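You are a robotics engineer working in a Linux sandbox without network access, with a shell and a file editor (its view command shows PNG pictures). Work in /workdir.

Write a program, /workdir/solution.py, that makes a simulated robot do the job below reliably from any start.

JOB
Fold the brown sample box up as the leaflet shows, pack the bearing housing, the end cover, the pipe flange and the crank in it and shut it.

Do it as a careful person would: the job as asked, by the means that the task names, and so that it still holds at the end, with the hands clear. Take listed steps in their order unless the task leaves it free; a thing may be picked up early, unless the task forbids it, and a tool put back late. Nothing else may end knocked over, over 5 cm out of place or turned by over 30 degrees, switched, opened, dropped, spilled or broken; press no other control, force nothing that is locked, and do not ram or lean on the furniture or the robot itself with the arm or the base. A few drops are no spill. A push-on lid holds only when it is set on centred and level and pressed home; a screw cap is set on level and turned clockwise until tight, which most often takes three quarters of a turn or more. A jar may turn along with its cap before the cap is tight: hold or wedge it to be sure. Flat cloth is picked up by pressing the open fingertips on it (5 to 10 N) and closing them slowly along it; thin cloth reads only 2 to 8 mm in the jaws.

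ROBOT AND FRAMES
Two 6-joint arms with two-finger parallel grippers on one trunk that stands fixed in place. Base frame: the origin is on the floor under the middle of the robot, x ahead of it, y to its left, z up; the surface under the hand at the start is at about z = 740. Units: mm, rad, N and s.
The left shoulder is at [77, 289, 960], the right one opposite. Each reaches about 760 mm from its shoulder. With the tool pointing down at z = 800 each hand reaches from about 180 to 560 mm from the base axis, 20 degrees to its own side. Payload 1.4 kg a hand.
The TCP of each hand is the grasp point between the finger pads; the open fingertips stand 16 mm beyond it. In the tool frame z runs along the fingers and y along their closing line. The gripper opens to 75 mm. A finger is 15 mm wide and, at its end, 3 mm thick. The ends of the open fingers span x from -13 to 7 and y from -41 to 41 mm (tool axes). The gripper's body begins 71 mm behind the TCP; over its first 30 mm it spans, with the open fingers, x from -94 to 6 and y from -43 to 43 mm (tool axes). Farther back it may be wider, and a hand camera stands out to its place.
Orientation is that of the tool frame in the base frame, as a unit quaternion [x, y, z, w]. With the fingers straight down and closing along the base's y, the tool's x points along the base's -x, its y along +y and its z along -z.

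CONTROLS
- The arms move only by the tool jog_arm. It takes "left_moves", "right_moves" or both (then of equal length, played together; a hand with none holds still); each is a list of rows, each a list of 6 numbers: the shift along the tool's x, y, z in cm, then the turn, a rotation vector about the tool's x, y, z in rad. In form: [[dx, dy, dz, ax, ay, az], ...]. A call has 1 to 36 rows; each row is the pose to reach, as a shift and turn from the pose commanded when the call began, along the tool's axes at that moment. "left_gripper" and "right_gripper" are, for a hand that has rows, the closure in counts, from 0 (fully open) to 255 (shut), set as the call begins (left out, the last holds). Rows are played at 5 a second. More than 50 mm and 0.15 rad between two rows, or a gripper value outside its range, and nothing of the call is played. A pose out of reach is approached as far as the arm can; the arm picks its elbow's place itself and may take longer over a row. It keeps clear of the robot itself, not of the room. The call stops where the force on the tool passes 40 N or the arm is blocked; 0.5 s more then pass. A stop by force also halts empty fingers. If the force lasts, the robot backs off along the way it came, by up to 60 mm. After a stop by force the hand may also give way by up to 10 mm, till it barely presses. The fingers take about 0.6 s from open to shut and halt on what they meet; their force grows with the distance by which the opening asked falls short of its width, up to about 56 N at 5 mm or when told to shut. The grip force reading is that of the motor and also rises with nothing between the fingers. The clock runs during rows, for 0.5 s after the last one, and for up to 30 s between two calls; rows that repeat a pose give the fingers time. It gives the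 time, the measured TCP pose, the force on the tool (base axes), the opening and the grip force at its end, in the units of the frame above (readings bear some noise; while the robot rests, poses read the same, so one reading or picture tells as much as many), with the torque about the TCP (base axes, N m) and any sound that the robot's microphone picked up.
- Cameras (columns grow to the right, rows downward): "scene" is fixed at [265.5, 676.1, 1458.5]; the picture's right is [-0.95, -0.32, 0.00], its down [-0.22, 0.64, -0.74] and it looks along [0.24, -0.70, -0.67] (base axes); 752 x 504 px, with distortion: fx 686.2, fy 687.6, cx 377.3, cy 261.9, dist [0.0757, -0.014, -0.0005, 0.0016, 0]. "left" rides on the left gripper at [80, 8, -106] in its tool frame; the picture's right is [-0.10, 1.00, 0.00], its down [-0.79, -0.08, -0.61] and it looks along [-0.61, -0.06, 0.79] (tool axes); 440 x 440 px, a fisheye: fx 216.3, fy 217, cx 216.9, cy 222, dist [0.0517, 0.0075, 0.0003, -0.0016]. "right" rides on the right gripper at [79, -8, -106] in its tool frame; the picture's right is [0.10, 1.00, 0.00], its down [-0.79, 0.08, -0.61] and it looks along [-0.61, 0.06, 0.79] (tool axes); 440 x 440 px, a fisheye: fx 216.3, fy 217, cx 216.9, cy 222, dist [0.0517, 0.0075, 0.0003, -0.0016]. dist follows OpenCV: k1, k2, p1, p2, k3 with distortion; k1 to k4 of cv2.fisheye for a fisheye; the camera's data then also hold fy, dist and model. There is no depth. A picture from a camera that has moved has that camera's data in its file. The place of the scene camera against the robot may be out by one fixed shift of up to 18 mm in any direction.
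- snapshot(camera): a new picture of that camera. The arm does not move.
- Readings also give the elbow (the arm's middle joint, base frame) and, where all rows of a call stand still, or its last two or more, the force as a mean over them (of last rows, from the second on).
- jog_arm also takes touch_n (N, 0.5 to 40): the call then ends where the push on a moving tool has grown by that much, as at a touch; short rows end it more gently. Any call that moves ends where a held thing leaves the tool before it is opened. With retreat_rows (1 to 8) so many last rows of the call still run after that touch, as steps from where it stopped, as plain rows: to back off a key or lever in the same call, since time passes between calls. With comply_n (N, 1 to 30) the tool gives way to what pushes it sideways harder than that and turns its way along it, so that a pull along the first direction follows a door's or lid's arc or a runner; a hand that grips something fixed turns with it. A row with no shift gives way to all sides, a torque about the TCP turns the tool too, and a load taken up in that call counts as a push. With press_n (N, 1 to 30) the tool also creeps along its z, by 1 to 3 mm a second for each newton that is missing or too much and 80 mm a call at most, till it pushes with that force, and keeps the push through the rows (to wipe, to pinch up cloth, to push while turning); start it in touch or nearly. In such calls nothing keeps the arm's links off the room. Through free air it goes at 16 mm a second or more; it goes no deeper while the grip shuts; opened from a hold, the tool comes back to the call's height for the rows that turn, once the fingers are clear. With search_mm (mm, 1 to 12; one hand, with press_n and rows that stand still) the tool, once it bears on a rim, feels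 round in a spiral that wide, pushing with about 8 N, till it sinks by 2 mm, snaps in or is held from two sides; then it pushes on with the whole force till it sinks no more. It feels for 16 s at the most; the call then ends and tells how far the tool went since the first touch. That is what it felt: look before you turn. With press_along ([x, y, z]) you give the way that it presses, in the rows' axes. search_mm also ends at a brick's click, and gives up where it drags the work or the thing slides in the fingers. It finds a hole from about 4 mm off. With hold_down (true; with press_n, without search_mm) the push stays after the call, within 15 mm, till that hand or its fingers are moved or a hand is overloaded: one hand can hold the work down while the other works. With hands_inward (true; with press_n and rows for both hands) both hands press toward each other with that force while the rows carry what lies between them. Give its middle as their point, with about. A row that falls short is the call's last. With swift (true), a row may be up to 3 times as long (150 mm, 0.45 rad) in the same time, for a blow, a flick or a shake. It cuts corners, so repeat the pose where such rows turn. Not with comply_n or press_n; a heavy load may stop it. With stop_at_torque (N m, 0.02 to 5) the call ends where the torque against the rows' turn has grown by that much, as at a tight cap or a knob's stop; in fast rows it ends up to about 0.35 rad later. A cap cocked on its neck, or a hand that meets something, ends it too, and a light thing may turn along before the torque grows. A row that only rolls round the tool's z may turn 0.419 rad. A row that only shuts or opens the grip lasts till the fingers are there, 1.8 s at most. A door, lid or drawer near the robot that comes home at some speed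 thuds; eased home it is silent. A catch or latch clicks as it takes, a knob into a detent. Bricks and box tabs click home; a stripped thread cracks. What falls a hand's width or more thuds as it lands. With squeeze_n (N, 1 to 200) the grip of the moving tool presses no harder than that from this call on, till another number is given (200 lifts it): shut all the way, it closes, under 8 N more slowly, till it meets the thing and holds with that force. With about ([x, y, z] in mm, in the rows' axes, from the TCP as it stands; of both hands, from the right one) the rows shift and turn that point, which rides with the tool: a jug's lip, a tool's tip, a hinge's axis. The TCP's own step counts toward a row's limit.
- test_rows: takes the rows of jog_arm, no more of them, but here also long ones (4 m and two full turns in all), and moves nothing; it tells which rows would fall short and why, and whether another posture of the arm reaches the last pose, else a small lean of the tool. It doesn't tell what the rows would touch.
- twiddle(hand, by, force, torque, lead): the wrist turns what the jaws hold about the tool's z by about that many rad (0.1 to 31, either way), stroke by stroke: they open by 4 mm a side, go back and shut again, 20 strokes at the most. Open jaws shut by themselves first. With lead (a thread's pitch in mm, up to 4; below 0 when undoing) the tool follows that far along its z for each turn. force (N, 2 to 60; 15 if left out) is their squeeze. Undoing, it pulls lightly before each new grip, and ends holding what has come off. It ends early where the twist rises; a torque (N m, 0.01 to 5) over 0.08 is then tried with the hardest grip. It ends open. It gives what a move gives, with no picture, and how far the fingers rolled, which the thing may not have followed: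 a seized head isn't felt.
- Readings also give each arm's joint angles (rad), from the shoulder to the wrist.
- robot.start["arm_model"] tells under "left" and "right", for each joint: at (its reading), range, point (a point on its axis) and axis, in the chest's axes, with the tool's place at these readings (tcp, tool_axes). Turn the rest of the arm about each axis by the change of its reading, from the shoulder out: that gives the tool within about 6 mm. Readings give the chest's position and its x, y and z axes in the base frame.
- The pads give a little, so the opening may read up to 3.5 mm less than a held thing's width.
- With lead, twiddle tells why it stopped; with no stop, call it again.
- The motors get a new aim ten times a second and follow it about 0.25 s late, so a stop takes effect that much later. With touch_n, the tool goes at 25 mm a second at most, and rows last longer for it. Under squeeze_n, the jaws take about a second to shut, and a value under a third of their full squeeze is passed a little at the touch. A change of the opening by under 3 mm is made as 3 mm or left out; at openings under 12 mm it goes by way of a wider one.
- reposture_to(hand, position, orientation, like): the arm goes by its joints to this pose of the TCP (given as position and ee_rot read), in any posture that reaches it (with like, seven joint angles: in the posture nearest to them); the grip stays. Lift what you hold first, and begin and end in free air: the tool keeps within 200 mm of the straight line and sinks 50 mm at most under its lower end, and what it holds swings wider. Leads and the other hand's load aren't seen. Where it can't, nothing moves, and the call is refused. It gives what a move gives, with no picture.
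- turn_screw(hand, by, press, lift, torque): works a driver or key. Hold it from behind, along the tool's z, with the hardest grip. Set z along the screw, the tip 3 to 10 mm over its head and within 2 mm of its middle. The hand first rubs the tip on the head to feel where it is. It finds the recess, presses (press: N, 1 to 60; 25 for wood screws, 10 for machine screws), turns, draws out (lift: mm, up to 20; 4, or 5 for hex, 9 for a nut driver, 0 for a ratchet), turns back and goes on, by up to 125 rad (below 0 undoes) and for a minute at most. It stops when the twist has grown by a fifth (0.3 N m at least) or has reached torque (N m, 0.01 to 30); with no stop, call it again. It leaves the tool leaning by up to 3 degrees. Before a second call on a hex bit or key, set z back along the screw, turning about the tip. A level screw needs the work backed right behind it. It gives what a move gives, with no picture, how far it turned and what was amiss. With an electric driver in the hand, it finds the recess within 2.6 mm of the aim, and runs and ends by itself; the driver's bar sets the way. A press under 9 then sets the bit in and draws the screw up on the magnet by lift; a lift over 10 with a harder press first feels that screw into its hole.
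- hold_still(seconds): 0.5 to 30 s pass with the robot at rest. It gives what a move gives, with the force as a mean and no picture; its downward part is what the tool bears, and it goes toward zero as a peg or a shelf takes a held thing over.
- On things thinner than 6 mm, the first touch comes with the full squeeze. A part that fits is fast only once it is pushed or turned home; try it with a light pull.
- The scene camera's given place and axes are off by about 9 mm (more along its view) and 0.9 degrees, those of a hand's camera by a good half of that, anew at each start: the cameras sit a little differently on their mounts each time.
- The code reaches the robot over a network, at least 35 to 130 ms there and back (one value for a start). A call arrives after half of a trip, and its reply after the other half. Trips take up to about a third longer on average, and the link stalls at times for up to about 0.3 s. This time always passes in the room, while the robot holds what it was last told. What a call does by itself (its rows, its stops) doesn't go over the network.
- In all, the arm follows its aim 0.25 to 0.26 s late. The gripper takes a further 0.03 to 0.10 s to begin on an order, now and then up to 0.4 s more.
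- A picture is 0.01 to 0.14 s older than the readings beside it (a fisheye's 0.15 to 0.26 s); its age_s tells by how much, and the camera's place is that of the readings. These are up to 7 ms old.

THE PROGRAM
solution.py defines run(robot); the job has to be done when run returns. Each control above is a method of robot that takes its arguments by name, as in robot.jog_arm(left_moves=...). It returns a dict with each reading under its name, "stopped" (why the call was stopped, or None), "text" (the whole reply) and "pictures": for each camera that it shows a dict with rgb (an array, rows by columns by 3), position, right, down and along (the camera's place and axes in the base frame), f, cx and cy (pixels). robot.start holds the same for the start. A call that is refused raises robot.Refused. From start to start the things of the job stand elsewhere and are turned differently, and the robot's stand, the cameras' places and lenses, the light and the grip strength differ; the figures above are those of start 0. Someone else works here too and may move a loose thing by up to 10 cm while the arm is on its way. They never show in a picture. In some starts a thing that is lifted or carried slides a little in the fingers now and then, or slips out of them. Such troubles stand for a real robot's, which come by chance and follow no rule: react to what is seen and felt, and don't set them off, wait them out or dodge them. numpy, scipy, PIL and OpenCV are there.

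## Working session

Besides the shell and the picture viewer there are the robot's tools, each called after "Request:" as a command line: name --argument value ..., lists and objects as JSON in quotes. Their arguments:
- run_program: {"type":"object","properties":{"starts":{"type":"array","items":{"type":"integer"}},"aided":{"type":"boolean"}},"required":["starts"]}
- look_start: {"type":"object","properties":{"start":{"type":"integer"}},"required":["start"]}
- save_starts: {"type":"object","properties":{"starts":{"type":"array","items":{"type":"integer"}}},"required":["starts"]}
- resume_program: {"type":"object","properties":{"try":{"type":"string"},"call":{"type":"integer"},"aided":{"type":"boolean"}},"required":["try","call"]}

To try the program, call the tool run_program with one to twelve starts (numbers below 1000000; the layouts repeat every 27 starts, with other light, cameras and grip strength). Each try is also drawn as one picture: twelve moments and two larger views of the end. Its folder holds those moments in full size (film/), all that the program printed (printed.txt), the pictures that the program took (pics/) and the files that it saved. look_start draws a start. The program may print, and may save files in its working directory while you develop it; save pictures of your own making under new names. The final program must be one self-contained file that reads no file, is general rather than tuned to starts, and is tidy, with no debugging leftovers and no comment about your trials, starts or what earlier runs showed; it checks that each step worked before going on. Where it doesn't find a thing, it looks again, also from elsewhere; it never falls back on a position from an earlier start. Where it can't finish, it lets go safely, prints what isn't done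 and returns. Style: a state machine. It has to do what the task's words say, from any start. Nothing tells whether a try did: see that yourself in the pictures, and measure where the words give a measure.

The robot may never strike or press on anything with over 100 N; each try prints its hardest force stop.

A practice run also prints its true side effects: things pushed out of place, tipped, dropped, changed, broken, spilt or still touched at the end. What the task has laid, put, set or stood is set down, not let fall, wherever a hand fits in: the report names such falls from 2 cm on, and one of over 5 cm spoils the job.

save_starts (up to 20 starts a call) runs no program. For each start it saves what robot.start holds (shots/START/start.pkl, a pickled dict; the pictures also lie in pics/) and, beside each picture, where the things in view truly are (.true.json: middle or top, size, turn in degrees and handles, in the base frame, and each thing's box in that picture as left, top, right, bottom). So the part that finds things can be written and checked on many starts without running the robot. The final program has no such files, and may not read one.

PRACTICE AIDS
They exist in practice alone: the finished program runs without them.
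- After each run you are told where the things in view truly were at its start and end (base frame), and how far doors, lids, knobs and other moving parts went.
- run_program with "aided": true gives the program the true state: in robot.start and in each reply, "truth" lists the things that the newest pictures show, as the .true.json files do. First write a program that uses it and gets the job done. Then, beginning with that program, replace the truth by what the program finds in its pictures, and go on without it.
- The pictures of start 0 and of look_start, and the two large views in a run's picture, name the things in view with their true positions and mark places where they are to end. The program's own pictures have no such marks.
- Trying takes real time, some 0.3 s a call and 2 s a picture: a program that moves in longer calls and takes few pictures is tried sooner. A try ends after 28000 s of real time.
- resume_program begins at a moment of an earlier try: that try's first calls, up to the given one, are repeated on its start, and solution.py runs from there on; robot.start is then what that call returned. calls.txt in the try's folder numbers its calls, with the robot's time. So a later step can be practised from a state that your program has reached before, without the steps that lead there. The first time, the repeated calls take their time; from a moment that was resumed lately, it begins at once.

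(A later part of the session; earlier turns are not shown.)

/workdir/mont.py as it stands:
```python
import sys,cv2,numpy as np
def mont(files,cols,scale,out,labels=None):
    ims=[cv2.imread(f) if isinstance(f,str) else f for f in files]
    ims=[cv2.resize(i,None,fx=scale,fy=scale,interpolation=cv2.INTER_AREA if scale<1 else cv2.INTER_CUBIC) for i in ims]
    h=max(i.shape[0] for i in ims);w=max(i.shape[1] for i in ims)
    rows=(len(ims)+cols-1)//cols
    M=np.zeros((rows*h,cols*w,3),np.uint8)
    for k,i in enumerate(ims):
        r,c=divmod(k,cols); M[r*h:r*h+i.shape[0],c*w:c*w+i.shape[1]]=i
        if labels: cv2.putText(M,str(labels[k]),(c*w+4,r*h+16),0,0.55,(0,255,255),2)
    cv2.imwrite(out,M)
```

View /workdir/v/a.png

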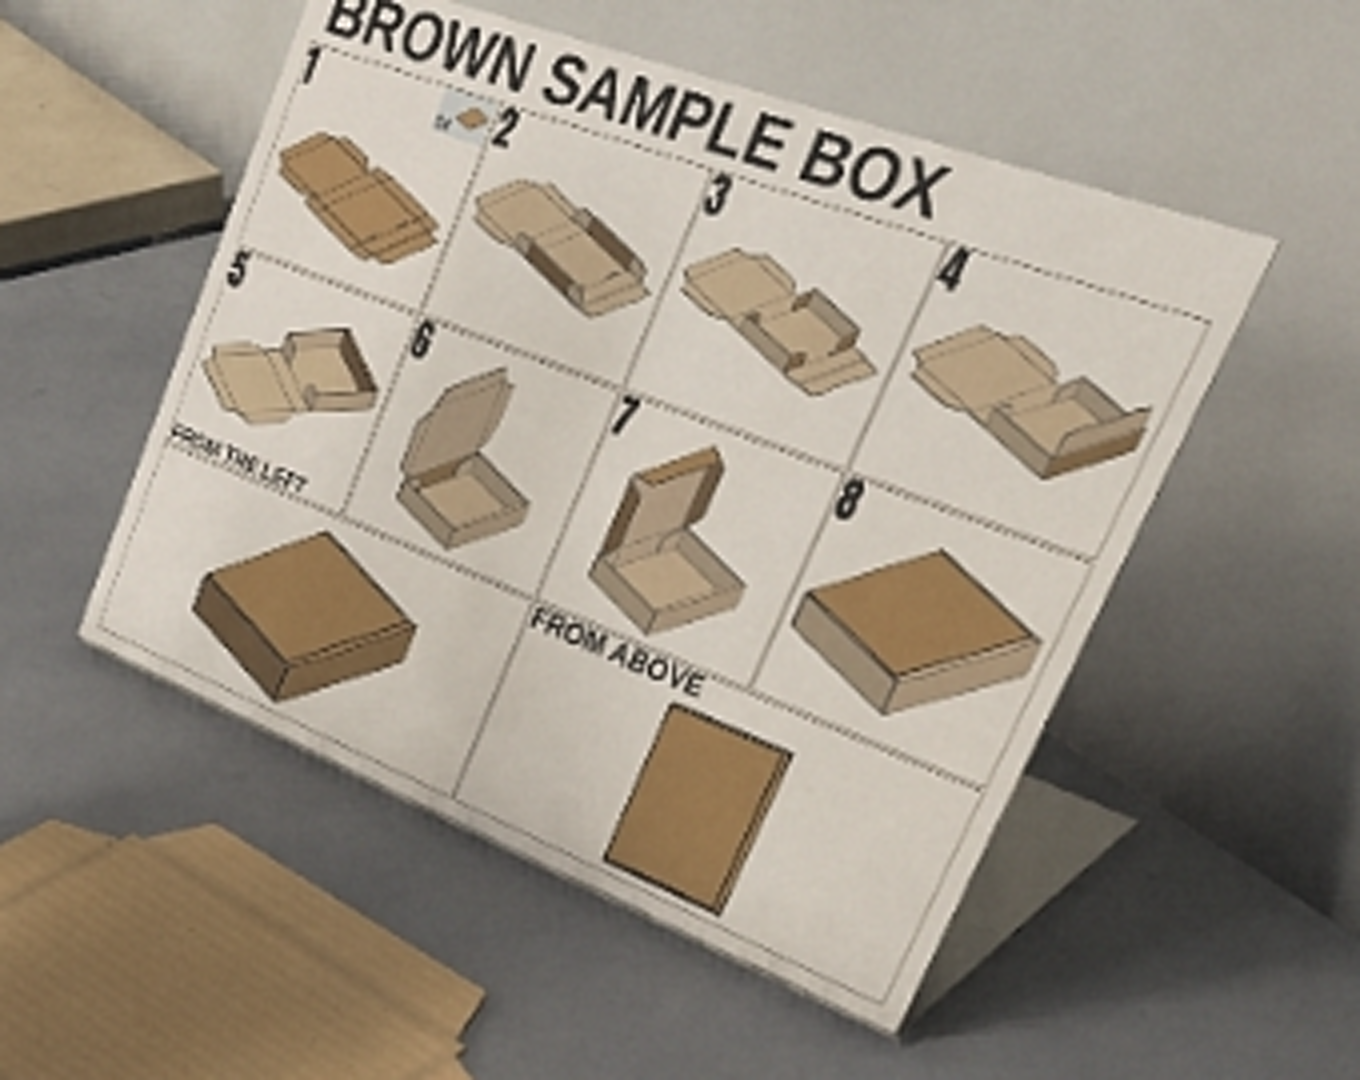

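View /workdir/v/b.png

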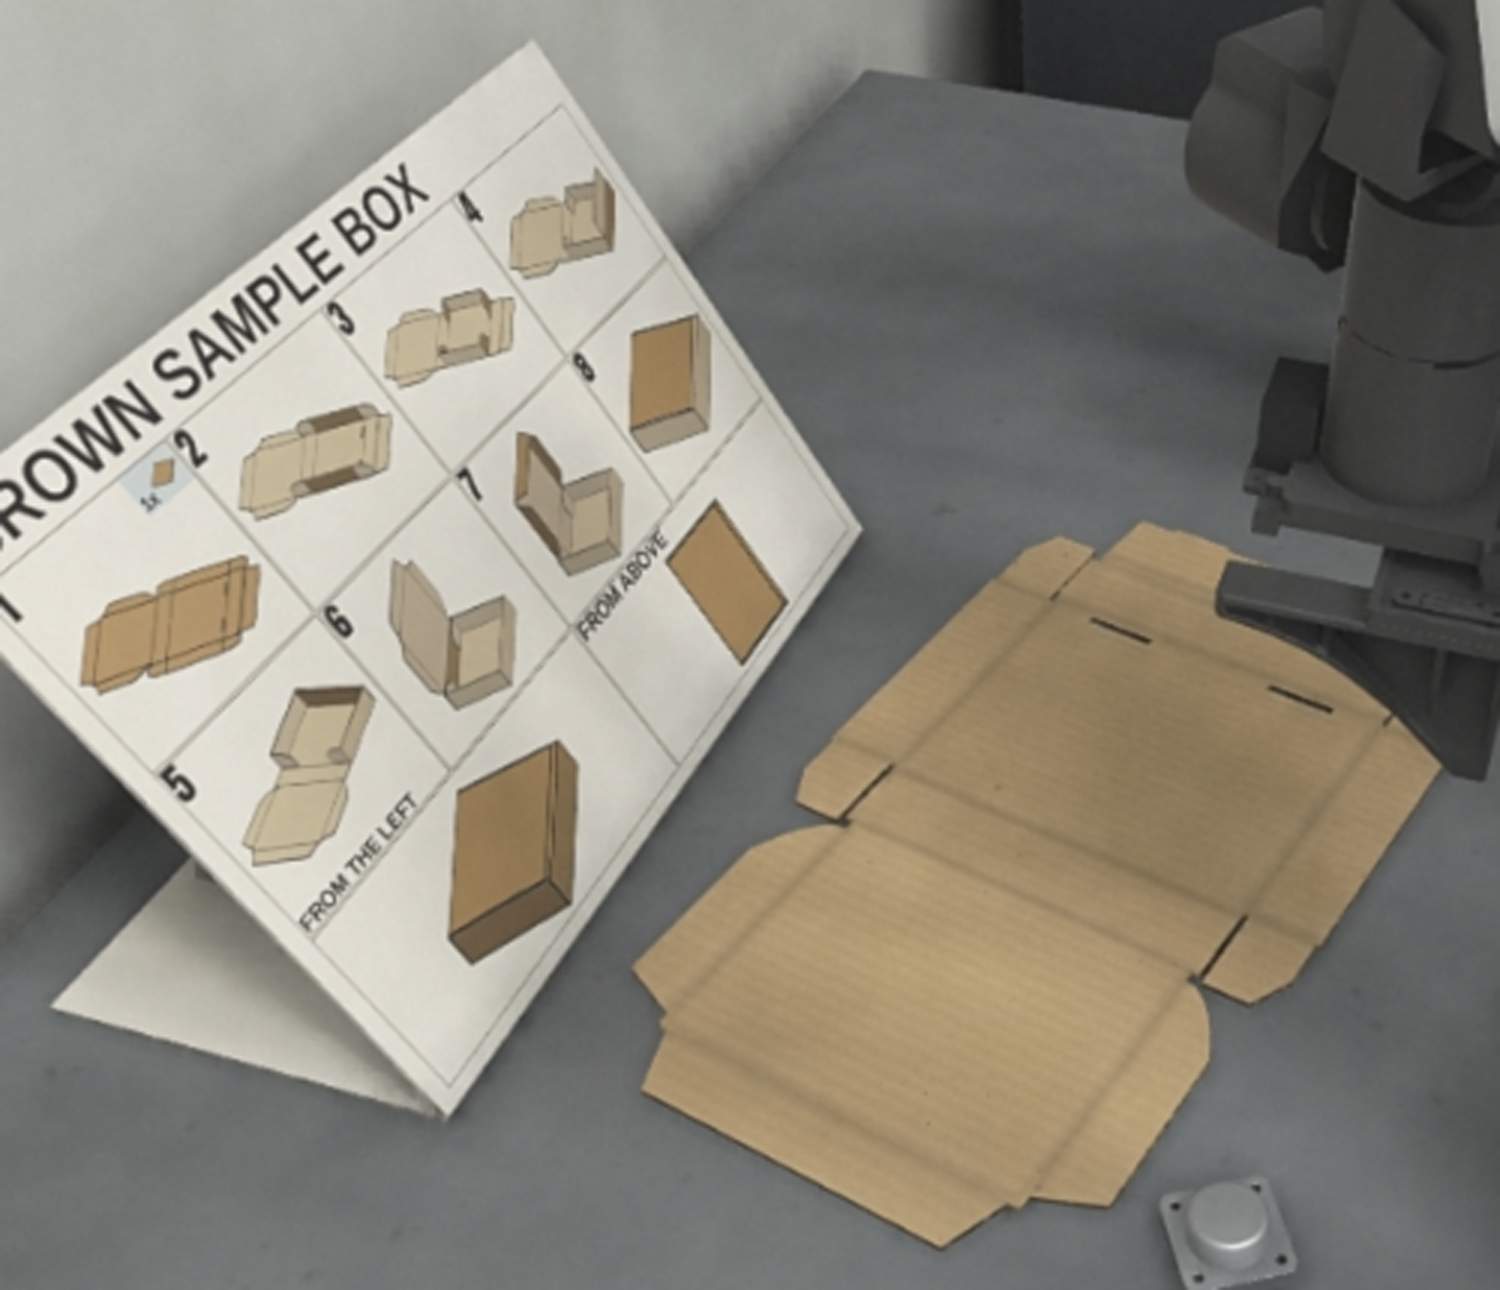

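```bash
cd /workdir; cat > geo0.py <<'E'
import json,pickle,numpy as np,collections
acc=collections.defaultdict(lambda:collections.defaultdict(list))
for i in range(27):
    T={}
    for c in ['scene','left','right']:
        for t in json.load(open(f'shots/{i}/pics/000_{c}.true.json'))['things']: T[t['name']]=t
    b=T['brown sample box']; c=np.array(b['centre'])
    # yaw by lid centre - base centre
    d=np.array(T['brown sample box lid']['centre'])-np.array(T['brown sample box inner wall']['centre']) if 'brown sample box inner wall' in T else None
    a=np.radians(b['yaw']) if d is None else np.arctan2(d[1],d[0])-np.pi/2
    R=np.array([[np.cos(a),np.sin(a),0],[-np.sin(a),np.cos(a),0],[0,0,1]])
    for n,t in T.items():
        if n.startswith('brown'):
            for k in ['centre','pivot','top']:
                if k in t: acc[n][k].append(R@(np.array(t[k])-c))
            if 'handles' in t: acc[n]['h'].append(R@(np.array(t['handles'][0])-c))
            if 'axis' in t: acc[n]['axis'].append(R@np.array(t['axis']))
            if 'shut_open' in t: acc[n]['so'].append(t['shut_open'])
        else: acc[n]['size'].append(t['size'])
np.set_printoptions(precision=1,suppress=True)
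for n in acc:
    print(n,{k:(np.mean(v,0).round(1).tolist(),len(v)) for k,v in acc[n].items()})
for i in range(30):
    s=pickle.load(open(f'shots/{i}/start.pkl','rb'))
    p=s['pictures']['scene']
    print(i,s['left_position'],s['right_position'],s['chest position'],p['position'],p['f'],p['rgb'].shape,p['model'],s['pictures']['left']['f'],s['pictures']['left']['rgb'].shape)
E
python3 geo0.py; which gcc g++ cc; python3 -c "import matplotlib" ; python3 -c "import mujoco"; python3 -c "import numba"; python3 --version
```

```text
Python 3.13.15Traceback (most recent call last):
  File "/workdir/geo0.py", line 9, in <module>
    d=np.array(T['brown sample box lid']['centre'])-np.array(T['brown sample box inner wall']['centre']) if 'brown sample box inner wall' in T else None
               ~^^^^^^^^^^^^^^^^^^^^^^^^
KeyError: 'brown sample box lid'
which: no gcc in (/usr/local/sbin:/usr/local/bin:/usr/sbin:/usr/bin:/sbin:/bin)
which: no g++ in (/usr/local/sbin:/usr/local/bin:/usr/sbin:/usr/bin:/sbin:/bin)
which: no cc in (/usr/local/sbin:/usr/local/bin:/usr/sbin:/usr/bin:/sbin:/bin)
Traceback (most recent call last):
  File "<string>", line 1, in <module>
    import matplotlib
ModuleNotFoundError: No module named 'matplotlib'
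Traceback (most recent call last):
  File "<string>", line 1, in <module>
    import numba
ModuleNotFoundError: No module named 'numba'
```

```bash
cd /workdir; python3 -c "import mujoco; print(mujoco.__version__)"; python3 -c "
import importlib.metadata as m
print(sorted((d.metadata['Name'],d.version) for d in m.distributions()))"
sed -i "s/if 'brown sample box inner wall' in T else None/if 'brown sample box inner wall' in T and 'brown sample box lid' in T else None/" geo0.py; python3 geo0.py
```

```text
3.10.0
[('PyOpenGL', '3.1.10'), ('absl-py', '2.2.2'), ('etils', '1.12.0'), ('fsspec', '2024.12.0'), ('glfw', '2.10.0'), ('importlib_resources', '6.4.4'), ('mujoco', '3.10.0'), ('numpy', '2.3.5'), ('opencv-python-headless', '4.12.0.88'), ('pillow', '12.3.0'), ('scipy', '1.16.1'), ('typing_extensions', '4.15.0'), ('zipp', '3.21.0')]
brown sample box {'centre': ([0.0, 0.0, 0.0], 27)}
bearing housing {'size': ([48.0, 48.0, 23.0], 27)}
brown sample box inside {'top': ([0.1, 1.7, 2.0], 27)}
end cover {'size': ([45.0, 45.0, 22.0], 27)}
pipe flange {'size': ([65.0, 43.0, 24.0], 27)}
crank {'size': ([63.0, 30.0, 23.0], 27)}
brown sample box left back ear {'centre': ([-115.8, 95.3, 0.0], 23), 'pivot': ([-116.8, 72.9, 0.0], 23), 'h': ([-107.8, 111.5, 0.0], 23), 'axis': ([1.0, 0.0, 0.0], 23), 'so': ([90.0, 0.0], 23)}
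brown sample box left front ear {'centre': ([-115.9, -97.5, 0.0], 22), 'pivot': ([-116.7, -73.3, 0.0], 22), 'h': ([-107.7, -115.8, 0.0], 22), 'axis': ([-1.0, -0.0, 0.0], 22), 'so': ([90.0, 0.0], 22)}
brown sample box left side {'centre': ([-116.0, 0.0, 0.0], 25), 'pivot': ([-96.5, 0.0, 0.0], 25), 'axis': ([-0.0, 1.0, 0.0], 25), 'so': ([90.0, 0.0], 25)}
brown sample box left lid wing {'centre': ([-106.5, 189.7, 0.0], 14), 'pivot': ([-92.1, 187.2, 0.0], 14), 'h': ([-115.0, 198.2, 0.0], 14), 'axis': ([-0.0, 1.0, 0.0], 14), 'so': ([90.0, 0.0], 14)}
brown sample box inner wall {'centre': ([0.1, -141.7, 0.0], 18), 'pivot': ([0.1, -122.5, 0.0], 18), 'h': ([0.3, -152.7, 0.0], 18), 'axis': ([-1.0, -0.0, 0.0], 18), 'so': ([90.0, 0.0], 18)}
brown sample box wall top {'centre': ([0.2, -119.3, 0.0], 19), 'pivot': ([0.1, -115.6, 0.0], 19), 'axis': ([-1.0, -0.0, 0.0], 19), 'so': ([90.0, 0.0], 19)}
brown sample box front wall {'centre': ([0.1, -96.3, 0.0], 21), 'pivot': ([0.1, -76.6, 0.0], 21), 'axis': ([-1.0, -0.0, 0.0], 21), 'so': ([90.0, 0.0], 21)}
brown sample box back wall {'centre': ([0.0, 96.2, 0.0], 27), 'pivot': ([-0.0, 76.5, 0.0], 27), 'axis': ([1.0, 0.0, 0.0], 27), 'so': ([90.0, 0.0], 27)}
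brown sample box lid {'centre': ([-0.1, 187.4, 0.0], 13), 'pivot': ([-0.0, 115.6, 0.0], 13), 'axis': ([1.0, 0.0, 0.0], 13), 'so': ([90.0, 0.0], 13)}
brown sample box right front ear {'centre': ([115.9, -97.2, 0.0], 20), 'pivot': ([116.8, -73.1, 0.0], 20), 'h': ([111.8, -115.5, 0.0], 20), 'axis': ([-1.0, -0.0, 0.0], 20), 'so': ([90.0, 0.0], 20)}
brown sample box right side {'centre': ([116.1, 0.0, 0.0], 22), 'pivot': ([96.4, 0.1, 0.0], 22), 'axis': ([0.0, -1.0, 0.0], 22), 'so': ([90.0, 0.0], 22)}
brown sample box right back ear {'centre': ([115.8, 95.5, 0.0], 22), 'pivot': ([116.6, 73.2, 0.0], 22), 'h': ([111.6, 111.8, 0.0], 22), 'axis': ([1.0, 0.0, 0.0], 22), 'so': ([90.0, 0.0], 22)}
brown sample box lid flap {'centre': ([-0.1, 274.0, 0.0], 11), 'pivot': ([0.1, 258.8, 0.0], 11), 'h': ([0.0, 281.7, 0.0], 11), 'axis': ([1.0, 0.0, 0.0], 11), 'so': ([90.0, 0.0], 11)}
brown sample box right lid wing {'centre': ([106.5, 189.9, 0.0], 13), 'pivot': ([92.0, 187.4, 0.0], 13), 'h': ([114.9, 198.1, 0.0], 13), 'axis': ([0.0, -1.0, 0.0], 13), 'so': ([90.0, 0.0], 13)}
0 [315.3, 112.9, 951.6] [334.7, -208.5, 951.9] [0.2, -0.1, 959.9] [ 265.5  676.1 1458.5] 686.2 (504, 752, 3) radial 216.3 (440, 440, 3)
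1 [271.1, -19.2, 953.7] [262.9, -351.4, 952.3] [0.0, 0.0, 960.3] [-280.5  894.  2075. ] 686.2 (504, 752, 3) radial 216.3 (440, 440, 3)
2 [317.5, 101.3, 951.4] [352.3, -235.1, 950.5] [0.1, -0.0, 959.9] [-127.4  767.2 1523.4] 686.2 (504, 752, 3) radial 216.3 (440, 440, 3)
3 [255.8, 102.8, 1017.8] [304.8, -135.8, 977.9] [-0.0, 0.1, 960.1] [ 164.   958.4 1567.7] 686.2 (504, 752, 3) radial 216.3 (440, 440, 3)
4 [316.7, 107.6, 952.1] [294.6, -157.0, 1011.1] [-0.1, -0.1, 960.0] [ 279.6 1044.2 1537.3] 686.2 (504, 752, 3) radial 216.3 (440, 440, 3)
5 [279.6, 437.7, 977.4] [373.5, -265.3, 950.6] [-0.1, 0.1, 959.9] [ 259.3  145.7 1816.1] 524.9 (504, 752, 3) radial 216.3 (440, 440, 3)
6 [266.4, 454.8, 1010.3] [303.8, -137.1, 1013.4] [0.2, 0.0, 960.0] [ 245.   540.2 1620.1] 557.3 (504, 752, 3) radial 216.3 (440, 440, 3)
7 [264.7, 69.2, 979.9] [349.4, -179.8, 952.4] [0.0, -0.2, 959.9] [ 132.3  630.7 1418. ] 686.2 (504, 752, 3) radial 216.3 (440, 440, 3)
8 [271.6, 33.7, 952.1] [350.4, -294.6, 950.7] [-0.1, -0.1, 960.0] [ 109.7  592.6 1341. ] 649.3 (504, 752, 3) radial 216.3 (440, 440, 3)
9 [273.8, 12.0, 953.2] [317.7, -234.0, 952.1] [-0.1, -0.1, 959.8] [ 282.   595.2 1467.7] 564.9 (504, 752, 3) radial 216.3 (440, 440, 3)
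10 [315.7, 116.9, 951.8] [352.3, -180.5, 951.4] [0.0, -0.1, 960.0] [ 188.  -627.1 1399.5] 671.3 (504, 752, 3) radial 216.3 (440, 440, 3)
11 [305.9, 132.7, 951.7] [308.0, -126.8, 951.9] [-0.1, 0.1, 959.9] [  59.1 -925.9 1556.7] 686.2 (504, 752, 3) radial 216.3 (440, 440, 3)
12 [333.9, 208.2, 951.2] [265.9, -53.5, 951.4] [0.0, 0.1, 959.9] [ 256.7 -671.9 1382.4] 647.9 (504, 752, 3) radial 216.3 (440, 440, 3)
13 [318.0, 99.1, 953.3] [258.2, -464.0, 1015.5] [-0.0, 0.1, 959.9] [  90.3 1295.1 1716.2] 686.2 (504, 752, 3) radial 216.3 (440, 440, 3)
14 [273.7, 8.0, 953.4] [304.1, -297.3, 952.1] [-0.1, 0.0, 960.2] [ -326.  -1244.8  1892.4] 686.2 (504, 752, 3) radial 216.3 (440, 440, 3)
15 [356.9, 164.4, 951.0] [314.0, -115.8, 952.0] [0.0, -0.1, 960.0] [ -96.9 -643.4 1408.1] 667.0 (504, 752, 3) radial 216.3 (440, 440, 3)
16 [351.5, 494.8, 949.7] [292.3, -162.1, 985.6] [0.2, 0.1, 959.9] [  151.7 -1001.8  1513.4] 686.2 (504, 752, 3) radial 216.3 (440, 440, 3)
17 [319.7, 97.4, 952.0] [353.5, -252.2, 951.6] [0.0, -0.1, 959.9] [ 183.3 -819.6 1851.6] 686.2 (504, 752, 3) radial 216.3 (440, 440, 3)
18 [310.6, 119.6, 951.3] [316.7, -103.6, 950.8] [0.0, 0.0, 959.8] [ -70.9 -894.5 1514.6] 686.2 (504, 752, 3) radial 216.3 (440, 440, 3)
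19 [348.0, 185.1, 951.5] [267.8, -55.1, 987.6] [-0.0, -0.0, 959.9] [ 100.3  986.5 1568.3] 686.2 (504, 752, 3) radial 216.3 (440, 440, 3)
20 [320.3, 231.5, 951.1] [313.1, -114.7, 983.6] [-0.0, -0.0, 959.9] [ 177.   670.7 1486.6] 549.6 (504, 752, 3) radial 216.3 (440, 440, 3)
21 [323.5, 79.4, 952.8] [307.8, -246.7, 952.4] [0.1, -0.1, 959.7] [ 129.3 -711.  1355.2] 563.0 (504, 752, 3) radial 216.3 (440, 440, 3)
22 [349.1, 183.0, 950.7] [278.6, -442.1, 949.7] [0.1, -0.2, 959.9] [  83.2  965.1 1541.2] 686.2 (504, 752, 3) radial 216.3 (440, 440, 3)
23 [311.3, 123.4, 1001.2] [307.1, -130.3, 981.6] [0.1, 0.0, 959.8] [  72.1  831.3 1586.6] 686.2 (504, 752, 3) radial 216.3 (440, 440, 3)
24 [280.4, 178.5, 1014.5] [268.3, -48.8, 950.9] [0.1, -0.0, 960.0] [ 105.9  618.2 1493.8] 617.6 (504, 752, 3) radial 216.3 (440, 440, 3)
25 [382.5, 280.3, 949.8] [268.1, -52.1, 994.3] [0.0, -0.1, 959.8] [ 122.9 -590.  1414.3] 686.2 (504, 752, 3) radial 216.3 (440, 440, 3)
26 [309.0, 124.6, 985.2] [293.4, -159.8, 995.1] [0.0, -0.1, 960.0] [ 107.   940.9 1594.4] 686.2 (504, 752, 3) radial 216.3 (440, 440, 3)
27 [308.6, 126.2, 952.0] [306.4, -132.6, 952.3] [0.0, 0.2, 959.9] [ 253.   732.1 1375.8] 686.2 (504, 752, 3) radial 216.3 (440, 440, 3)
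28 [271.0, -27.8, 953.3] [312.3, -446.0, 973.2] [-0.0, 0.0, 959.9] [ 227.2  639.1 1371.5] 607.3 (504, 752, 3) radial 216.3 (440, 440, 3)
29 [324.2, 85.7, 950.7] [346.6, -189.8, 950.3] [-0.2, -0.1, 960.0] [  -3.1  730.5 1655.9] 686.2 (504, 752, 3) radial 216.3 (440, 440, 3)
```

```bash
cd /workdir; cat > solution.py <<'E'
import numpy as np, pickle, os, time, sys
def run(robot):
    print(os.getcwd(), [a for a in dir(robot) if not a.startswith('_')])
    print(robot.start.keys())
    t=time.time()
    r=robot.jog_arm(left_moves=[[0,0,1,0,0,0],[0,0,2,0,0,0]],right_moves=[[0,0,0,0,0,0.1],[0,0,0,0,0,0.2]],left_gripper=255)
    print(time.time()-t, r.keys(), r['pictures'].keys()); print(r['text']); print(r.get('truth'))
    t=time.time()
    r=robot.hold_still(seconds=1)
    print(time.time()-t, r.keys(), r['pictures'].keys()); print(r['text']); print(r.get('truth'))
    t=time.time()
    r=robot.snapshot(camera='left')
    print(time.time()-t, r.keys(), r['pictures'].keys()); print(r['text'])
    t=time.time()
    r=robot.test_rows(left_moves=[[-30,0,0,0,0,0],[-50,0,0,0,0,0]])
    print(time.time()-t, r.keys(), r['pictures'].keys()); print(r['text'])
    t=time.time()
    r=robot.jog_arm(left_moves=[[0,0,1*i,0,0,0] for i in range(1,26)],touch_n=8)
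    print(time.time()-t, r.keys(), r['pictures'].keys()); print(r['text']); print(r['stopped'])
E
```

```text
(no output)
```

Request:
run_program --starts '[3]' --aided true

```text
start 3: the program ran to its end; ended at 14 s after 5 calls; force stops 0; side effects: none; picture: runs/003_start3/film.png
truly, at the start (base frame, mm): brown sample box middle [411.0, -25.0, 741.0], turned -83.0 degrees; bearing housing middle [277.0, 190.0, 751.0], turned -87.0 degrees; brown sample box inside top [413.0, -25.0, 743.0], turned -83.0 degrees; end cover middle [433.0, 278.0, 751.0], turned 3.0 degrees; pipe flange middle [459.0, -294.0, 752.0], turned -11.0 degrees; crank middle [296.0, -242.0, 751.0], turned 163.0 degrees; brown sample box right front ear middle [330.0, -153.0, 741.0], turned to 0.0 degrees (shut 90.0, open 0.0); brown sample box wall top middle [293.0, -40.0, 741.0], turned to 0.0 degrees (shut 90.0, open 0.0); brown sample box inner wall middle [271.0, -43.0, 741.0], turned to 0.0 degrees (shut 90.0, open 0.0); brown sample box front wall middle [316.0, -38.0, 741.0], turned to -0.0 degrees (shut 90.0, open 0.0); brown sample box right side middle [426.0, -140.0, 741.0], turned to 0.0 degrees (shut 90.0, open 0.0); brown sample box left front ear middle [299.0, 77.0, 741.0], turned to 0.0 degrees (shut 90.0, open 0.0); brown sample box left side middle [396.0, 90.0, 741.0], turned to 0.0 degrees (shut 90.0, open 0.0); brown sample box right back ear middle [521.0, -127.0, 741.0], turned to 0.0 degrees (shut 90.0, open 0.0); brown sample box back wall middle [507.0, -12.0, 741.0], turned to -0.0 degrees (shut 90.0, open 0.0); brown sample box left back ear middle [491.0, 102.0, 741.0], turned to 0.0 degrees (shut 90.0, open 0.0)
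truly, at the end (base frame, mm): brown sample box middle [411.0, -25.0, 741.0], turned -83.0 degrees; bearing housing middle [277.0, 190.0, 751.0], turned -87.0 degrees; brown sample box inside top [413.0, -25.0, 743.0], turned -83.0 degrees; end cover middle [433.0, 278.0, 751.0], turned 3.0 degrees; pipe flange middle [459.0, -294.0, 752.0], turned -11.0 degrees; crank middle [296.0, -242.0, 751.0], turned 163.0 degrees; brown sample box left front ear middle [299.0, 77.0, 741.0], turned to 0.0 degrees (shut 90.0, open 0.0); brown sample box left side middle [396.0, 90.0, 741.0], turned to 0.0 degrees (shut 90.0, open 0.0); brown sample box wall top middle [293.0, -40.0, 741.0], turned to 0.0 degrees (shut 90.0, open 0.0); brown sample box inner wall middle [271.0, -43.0, 741.0], turned to 0.0 degrees (shut 90.0, open 0.0); brown sample box front wall middle [316.0, -38.0, 741.0], turned to -0.0 degrees (shut 90.0, open 0.0); brown sample box left back ear middle [491.0, 102.0, 741.0], turned to 0.0 degrees (shut 90.0, open 0.0); brown sample box right front ear middle [330.0, -153.0, 741.0], turned to 0.0 degrees (shut 90.0, open 0.0); brown sample box right side middle [426.0, -140.0, 741.0], turned to 0.0 degrees (shut 90.0, open 0.0); brown sample box back wall middle [507.0, -12.0, 741.0], turned to -0.0 degrees (shut 90.0, open 0.0); brown sample box right back ear middle [521.0, -127.0, 741.0], turned to 0.0 degrees (shut 90.0, open 0.0)
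truly, parts that move: brown sample box right front ear turns from 90 (shut) to 0 (open) degrees: 0 at the start, 0 to 0 on the way, 0 at the end; brown sample box wall top turns from 90 (shut) to 0 (open) degrees: 0 at the start, 0 to 0 on the way, 0 at the end; brown sample box inner wall turns from 90 (shut) to 0 (open) degrees: 0 at the start, 0 to 0 on the way, 0 at the end; brown sample box front wall turns from 90 (shut) to 0 (open) degrees: -0 at the start, -0 to -0 on the way, -0 at the end; brown sample box right side turns from 90 (shut) to 0 (open) degrees: 0 at the start, 0 to 0 on the way, 0 at the end; brown sample box left front ear turns from 90 (shut) to 0 (open) degrees: 0 at the start, 0 to 0 on the way, 0 at the end; brown sample box left side turns from 90 (shut) to 0 (open) degrees: 0 at the start, 0 to 0 on the way, 0 at the end; brown sample box right back ear turns from 90 (shut) to 0 (open) degrees: 0 at the start, 0 to 0 on the way, 0 at the end
, 'pivot': [499.0, -131.0, 741.0], 'now': 0.0, 'shut_open': [90.0, 0.0]}, {'name': 'brown sample box back wall', 'centre': [507.0, -12.0, 741.0], 'moves': 'turns', 'axis': [0.13, -0.99, 0.0], 'pivot': [487.0, -15.0, 741.0], 'now': -0.0, 'shut_open': [90.0, 0.0]}, {'name': 'brown sample box left back ear', 'centre': [491.0, 102.0, 741.0], 'handles': [[508.0, 96.0, 741.0]], 'moves': 'turns', 'axis': [0.13, -0.99, 0.0], 'pivot': [469.0, 100.0, 741.0], 'now': 0.0, 'shut_open': [90.0, 0.0]}]
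0.6507019996643066 dict_keys(['stopped', 'text', 'taken', 'truth', 'pictures']) dict_keys(['left'])
taken
0.14288592338562012 dict_keys(['stopped', 'text', 'left hand would fall short', 'truth', 'pictures']) dict_keys([])
left hand would fall short: row 1, 2 (row 1: joint 4 at its end (1 is at the shoulder); short by 185.0 mm and 0.0 rad; no clear posture reaches the last pose from here)
3.7823851108551025 dict_keys(['stopped', 'text', 'clock', 'left_position', 'left_ee_rot', 'left_contact_force', 'left_moment', 'left_gripper_width', 'left_finger_force', 'left_joint angles', 'left_elbow', 'right_position', 'right_ee_rot', 'right_contact_force', 'right_moment', 'right_gripper_width', 'right_finger_force', 'right_joint angles', 'right_elbow', "left joints allow a turn about the tool's z of", 'chest position', 'chest axes', 'stopped in row 25 (left hand)', 'truth', 'pictures']) dict_keys([])
clock: 14.2
left_position: [259.3, 104.2, 755.8]
left_ee_rot: [-0.001, 1.0, 0.003, 0.008]
left_contact_force: [1.2, -0.8, 0.6]
left_moment: [0.07, 0.01, 0.05]
left_gripper_width: 0.0
left_finger_force: 39.2
left_joint angles: [0.684, 0.51, 0.0, 2.178, 0.445, 1.585, 0.686]
left_elbow: [175.1, 206.0, 1190.9]
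right_position: [305.2, -134.8, 976.1]
right_ee_rot: [0.096, 0.995, -0.001, -0.005]
right_contact_force: [-0.1, 0.8, -0.8]
right_moment: [0.0, 0.01, -0.01]
right_gripper_width: 75.0
right_finger_force: 0.1
right_joint angles: [0.496, 0.223, 0.0, 1.593, 1.335, 1.566, 0.688]
right_elbow: [128.9, -262.9, 1217.0]
left joints allow a turn about the tool's z of: [2.269, -1.396]
chest position: [-0.0, 0.1, 960.1]
chest axes: [[1.0, 0.0, 0.0], [0.0, 1.0, 0.0], [0.0, 0.0, 1.0]]
stopped in row 25 (left hand): the force on the tool changed by as much as was asked; the commanded pose now lies on the row's line, as far along as the tool got
stopped in row 25 (left hand): the force on the tool changed by as much as was asked; the commanded pose now lies on the row's line, as far along as the tool got
```

```bash
cd /workdir; ls -R runs/003_start3; cut -c1-400 runs/003_start3/printed.txt | head -70; cat runs/003_start3/calls.txt
```

```text
runs/003_start3:
calls.txt
film
film.png
pics
printed.txt
solution.py

runs/003_start3/film:
00_0s.png
01_0s.png
02_0s.png
03_14s.png
04_14s.png
05_14s.png
06_14s.png
07_14s.png
08_14s.png
09_14s.png
10_14s.png
11_14s.png

runs/003_start3/pics:
000_left.json
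000_left.png
000_right.json
000_right.png
000_scene.json
000_scene.png
003_left.json
003_left.png
/workdir/runs/003_start3 ['Refused', 'start']
dict_keys(['stopped', 'text', 'clock', 'left_position', 'left_ee_rot', 'left_contact_force', 'left_moment', 'left_gripper_width', 'left_finger_force', 'left_joint angles', 'left_elbow', 'right_position', 'right_ee_rot', 'right_contact_force', 'right_moment', 'right_gripper_width', 'right_finger_force', 'right_joint angles', 'right_elbow', 'chest position', 'chest axes', 'truth', 'pictures', 'arm_m
0.622462272644043 dict_keys(['stopped', 'text', 'clock', 'left_position', 'left_ee_rot', 'left_contact_force', 'left_moment', 'left_gripper_width', 'left_finger_force', 'left_joint angles', 'left_elbow', 'right_position', 'right_ee_rot', 'right_contact_force', 'right_moment', 'right_gripper_width', 'right_finger_force', 'right_joint angles', 'right_elbow', "left joints allow a turn about the tool'
clock: 1.5
left_position: [256.4, 102.8, 997.8]
left_ee_rot: [0.0, 1.0, 0.005, 0.005]
left_contact_force: [1.8, -1.5, 0.3]
left_moment: [0.02, 0.0, 0.0]
left_gripper_width: 0.0
left_finger_force: 40.0
left_joint angles: [0.695, 0.148, 0.0, 1.593, 1.4, 1.585, 0.695]
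left_elbow: [105.1, 262.0, 1220.9]
right_position: [305.3, -134.9, 976.0]
right_ee_rot: [0.097, 0.995, -0.001, -0.005]
right_contact_force: [0.9, 1.8, 0.3]
right_moment: [0.02, -0.02, 0.03]
right_gripper_width: 75.0
right_finger_force: 0.1
right_joint angles: [0.496, 0.223, 0.0, 1.593, 1.335, 1.566, 0.688]
right_elbow: [128.9, -262.9, 1217.0]
left joints allow a turn about the tool's z of: [2.967, -1.396]
right joints allow a turn about the tool's z of: [1.396, -2.967]
chest position: [-0.0, 0.1, 960.1]
chest axes: [[1.0, 0.0, 0.0], [0.0, 1.0, 0.0], [0.0, 0.0, 1.0]]
[{'name': 'brown sample box', 'centre': [411.0, -25.0, 741.0], 'size': [193.0, 153.0, 3.0], 'yaw': -83.0, 'tilt': 0, 'foot_top_z': [740.0, 743.0]}, {'name': 'bearing housing', 'centre': [277.0, 190.0, 751.0], 'size': [48.0, 48.0, 23.0], 'yaw': -87.0, 'tilt': 0, 'foot_top_z': [740.0, 763.0]}, {'name': 'brown sample box inside', 'top': [413.0, -25.0, 743.0], 'size': [166.0, 116.0], 'yaw': -83.0}, {'
0.5695333480834961 dict_keys(['stopped', 'text', 'clock', 'left_position', 'left_ee_rot', 'left_contact_force', 'left_mean force', 'left_moment', 'left_gripper_width', 'left_finger_force', 'left_joint angles', 'left_elbow', 'right_position', 'right_ee_rot', 'right_contact_force', 'right_mean force', 'right_moment', 'right_gripper_width', 'right_finger_force', 'right_joint angles', 'right_elbow', '
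clock: 3.1
left_position: [256.4, 102.8, 997.8]
left_ee_rot: [0.0, 1.0, 0.005, 0.005]
left_contact_force: [2.1, -1.1, 1.7]
left_mean force: [1.53, -1.59, 1.21]
left_moment: [0.02, 0.02, 0.04]
left_gripper_width: 0.0
left_finger_force: 39.2
left_joint angles: [0.695, 0.148, 0.0, 1.595, 1.4, 1.585, 0.695]
left_elbow: [105.1, 262.0, 1220.9]
right_position: [305.3, -135.0, 976.0]
right_ee_rot: [0.097, 0.995, -0.001, -0.005]
right_contact_force: [1.5, 0.8, 0.9]
right_mean force: [1.42, 1.18, 0.41]
right_moment: [0.01, 0.01, 0.03]
right_gripper_width: 75.0
right_finger_force: 0.0
right_joint angles: [0.494, 0.223, 0.0, 1.593, 1.335, 1.566, 0.688]
right_elbow: [128.9, -262.9, 1217.0]
chest position: [-0.0, 0.1, 960.1]
chest axes: [[1.0, 0.0, 0.0], [0.0, 1.0, 0.0], [0.0, 0.0, 1.0]]
[{'name': 'brown sample box', 'centre': [411.0, -25.0, 741.0], 'size': [193.0, 153.0, 3.0], 'yaw': -83.0, 'tilt': 0, 'foot_top_z': [740.0, 743.0]}, {'name': 'bearing housing', 'centre': [277.0, 190.0, 751.0], 'size': [48.0, 48.0, 23.0], 'yaw': -87.0, 'tilt': 0, 'foot_top_z': [740.0, 763.0]}, {'name': 'brown sample box inside', 'top': [413.0, -25.0, 743.0], 'size': [166.0, 116.0], 'yaw': -83.0}, {'
0.6507019996643066 dict_keys(['stopped', 'text', 'taken', 'truth', 'pictures']) dict_keys(['left'])
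taken
0.14288592338562012 dict_keys(['stopped', 'text', 'left hand would fall short', 'truth', 'pictures']) dict_keys([])
left hand would fall short: row 1, 2 (row 1: joint 4 at its end (1 is at the shoulder); short by 185.0 mm and 0.0 rad; no clear posture reaches the last pose from here)
3.7823851108551025 dict_keys(['stopped', 'text', 'clock', 'left_position', 'left_ee_rot', 'left_contact_force', 'left_moment', 'left_gripper_width', 'left_finger_force', 'left_joint angles', 'left_elbow', 'right_position', 'right_ee_rot', 'right_contact_force', 'right_moment', 'right_gripper_width', 'right_finger_force', 'right_joint angles', 'right_elbow', "left joints allow a turn about the tool
clock: 14.2
left_position: [259.3, 104.2, 755.8]
left_ee_rot: [-0.001, 1.0, 0.003, 0.008]
left_contact_force: [1.2, -0.8, 0.6]
left_moment: [0.07, 0.01, 0.05]
left_gripper_width: 0.0
left_finger_force: 39.2
left_joint angles: [0.684, 0.51, 0.0, 2.178, 0.445, 1.585, 0.686]
left_elbow: [175.1, 206.0, 1190.9]
right_position: [305.2, -134.8, 976.1]
right_ee_rot: [0.096, 0.995, -0.001, -0.005]
right_contact_force: [-0.1, 0.8, -0.8]
right_moment: [0.0, 0.01, -0.01]
right_gripper_width: 75.0
right_finger_force: 0.1
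right_joint angles: [0.496, 0.223, 0.0, 1.593, 1.335, 1.566, 0.688]
right_elbow: [128.9, -262.9, 1217.0]
1 1.5 s jog_arm
2 3.1 s hold_still
3 3.2 s snapshot
4 3.3 s test_rows
5 14.2 s jog_arm
```

View /workdir/runs/003_start3/film.png

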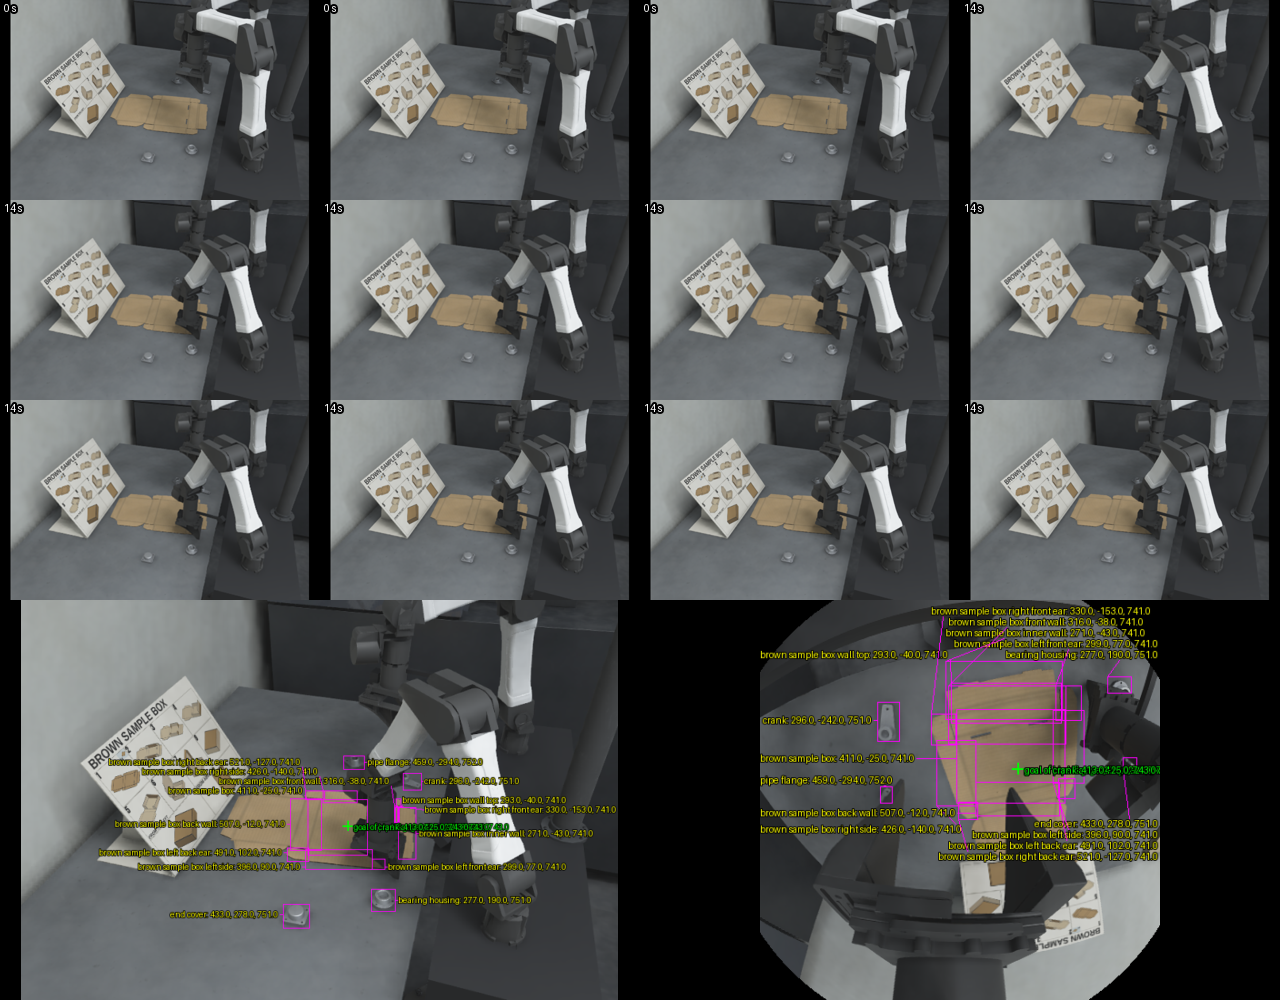

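```bash
cd /workdir; mkdir -p src; cat > cam0.py <<'E'
import numpy as np,cv2,pickle,json
from scipy.spatial.transform import Rotation as Rot
def project(p,P,pos=None,R=None):
    if R is None: R=np.array([p['right'],p['down'],p['along']])
    if pos is None: pos=np.array(p['position'])
    Q=(np.asarray(P,float)-pos)@R.T
    d=p['dist']
    if p['model']=='fisheye':
        r=np.hypot(Q[...,0],Q[...,1])+1e-9; th=np.arctan2(r,Q[...,2]); t2=th*th
        s=th*(1+t2*(d[0]+t2*(d[1]+t2*(d[2]+t2*d[3]))))/r
        x,y=Q[...,0]*s,Q[...,1]*s
    else:
        a,b=Q[...,0]/Q[...,2],Q[...,1]/Q[...,2]; r2=a*a+b*b
        k=1+r2*(d[0]+r2*(d[1]+r2*d[4]))
        x=a*k+2*d[2]*a*b+d[3]*(r2+2*a*a); y=b*k+d[2]*(r2+2*b*b)+2*d[3]*a*b
    return np.stack([p['f']*x+p['cx'],p['fy']*y+p['cy']],-1)
def truth(i):
    T={}
    for c in ['scene','left','right']:
        for t in json.load(open(f'shots/{i}/pics/000_{c}.true.json'))['things']: T[t['name']]=t
    return T
def rect(p,c,yaw,s=3,z=742.7,xr=(-160,160),yr=(-190,320),**k):
    xs=np.arange(xr[0],xr[1],1/s);ys=np.arange(yr[1],yr[0],-1/s)
    X,Y=np.meshgrid(xs,ys);a=np.radians(yaw)
    P=np.stack([c[0]+X*np.cos(a)-Y*np.sin(a),c[1]+X*np.sin(a)+Y*np.cos(a),X*0+z],-1)
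    uv=project(p,P,**k).astype(np.float32)
    return cv2.remap(p['rgb'][...,::-1],uv[...,0],uv[...,1],cv2.INTER_CUBIC)
E
python3 -c "
from cam0 import *
from mont import *
ims=[]
for i in [12,25,5]:
    s=pickle.load(open(f'shots/{i}/start.pkl','rb'));b=truth(i)['brown sample box']
    ims.append(rect(s['pictures']['scene'],b['centre'],b['yaw'],s=2))
mont(ims,3,1,'v/a.png')
"
```

```text
(no output)
```

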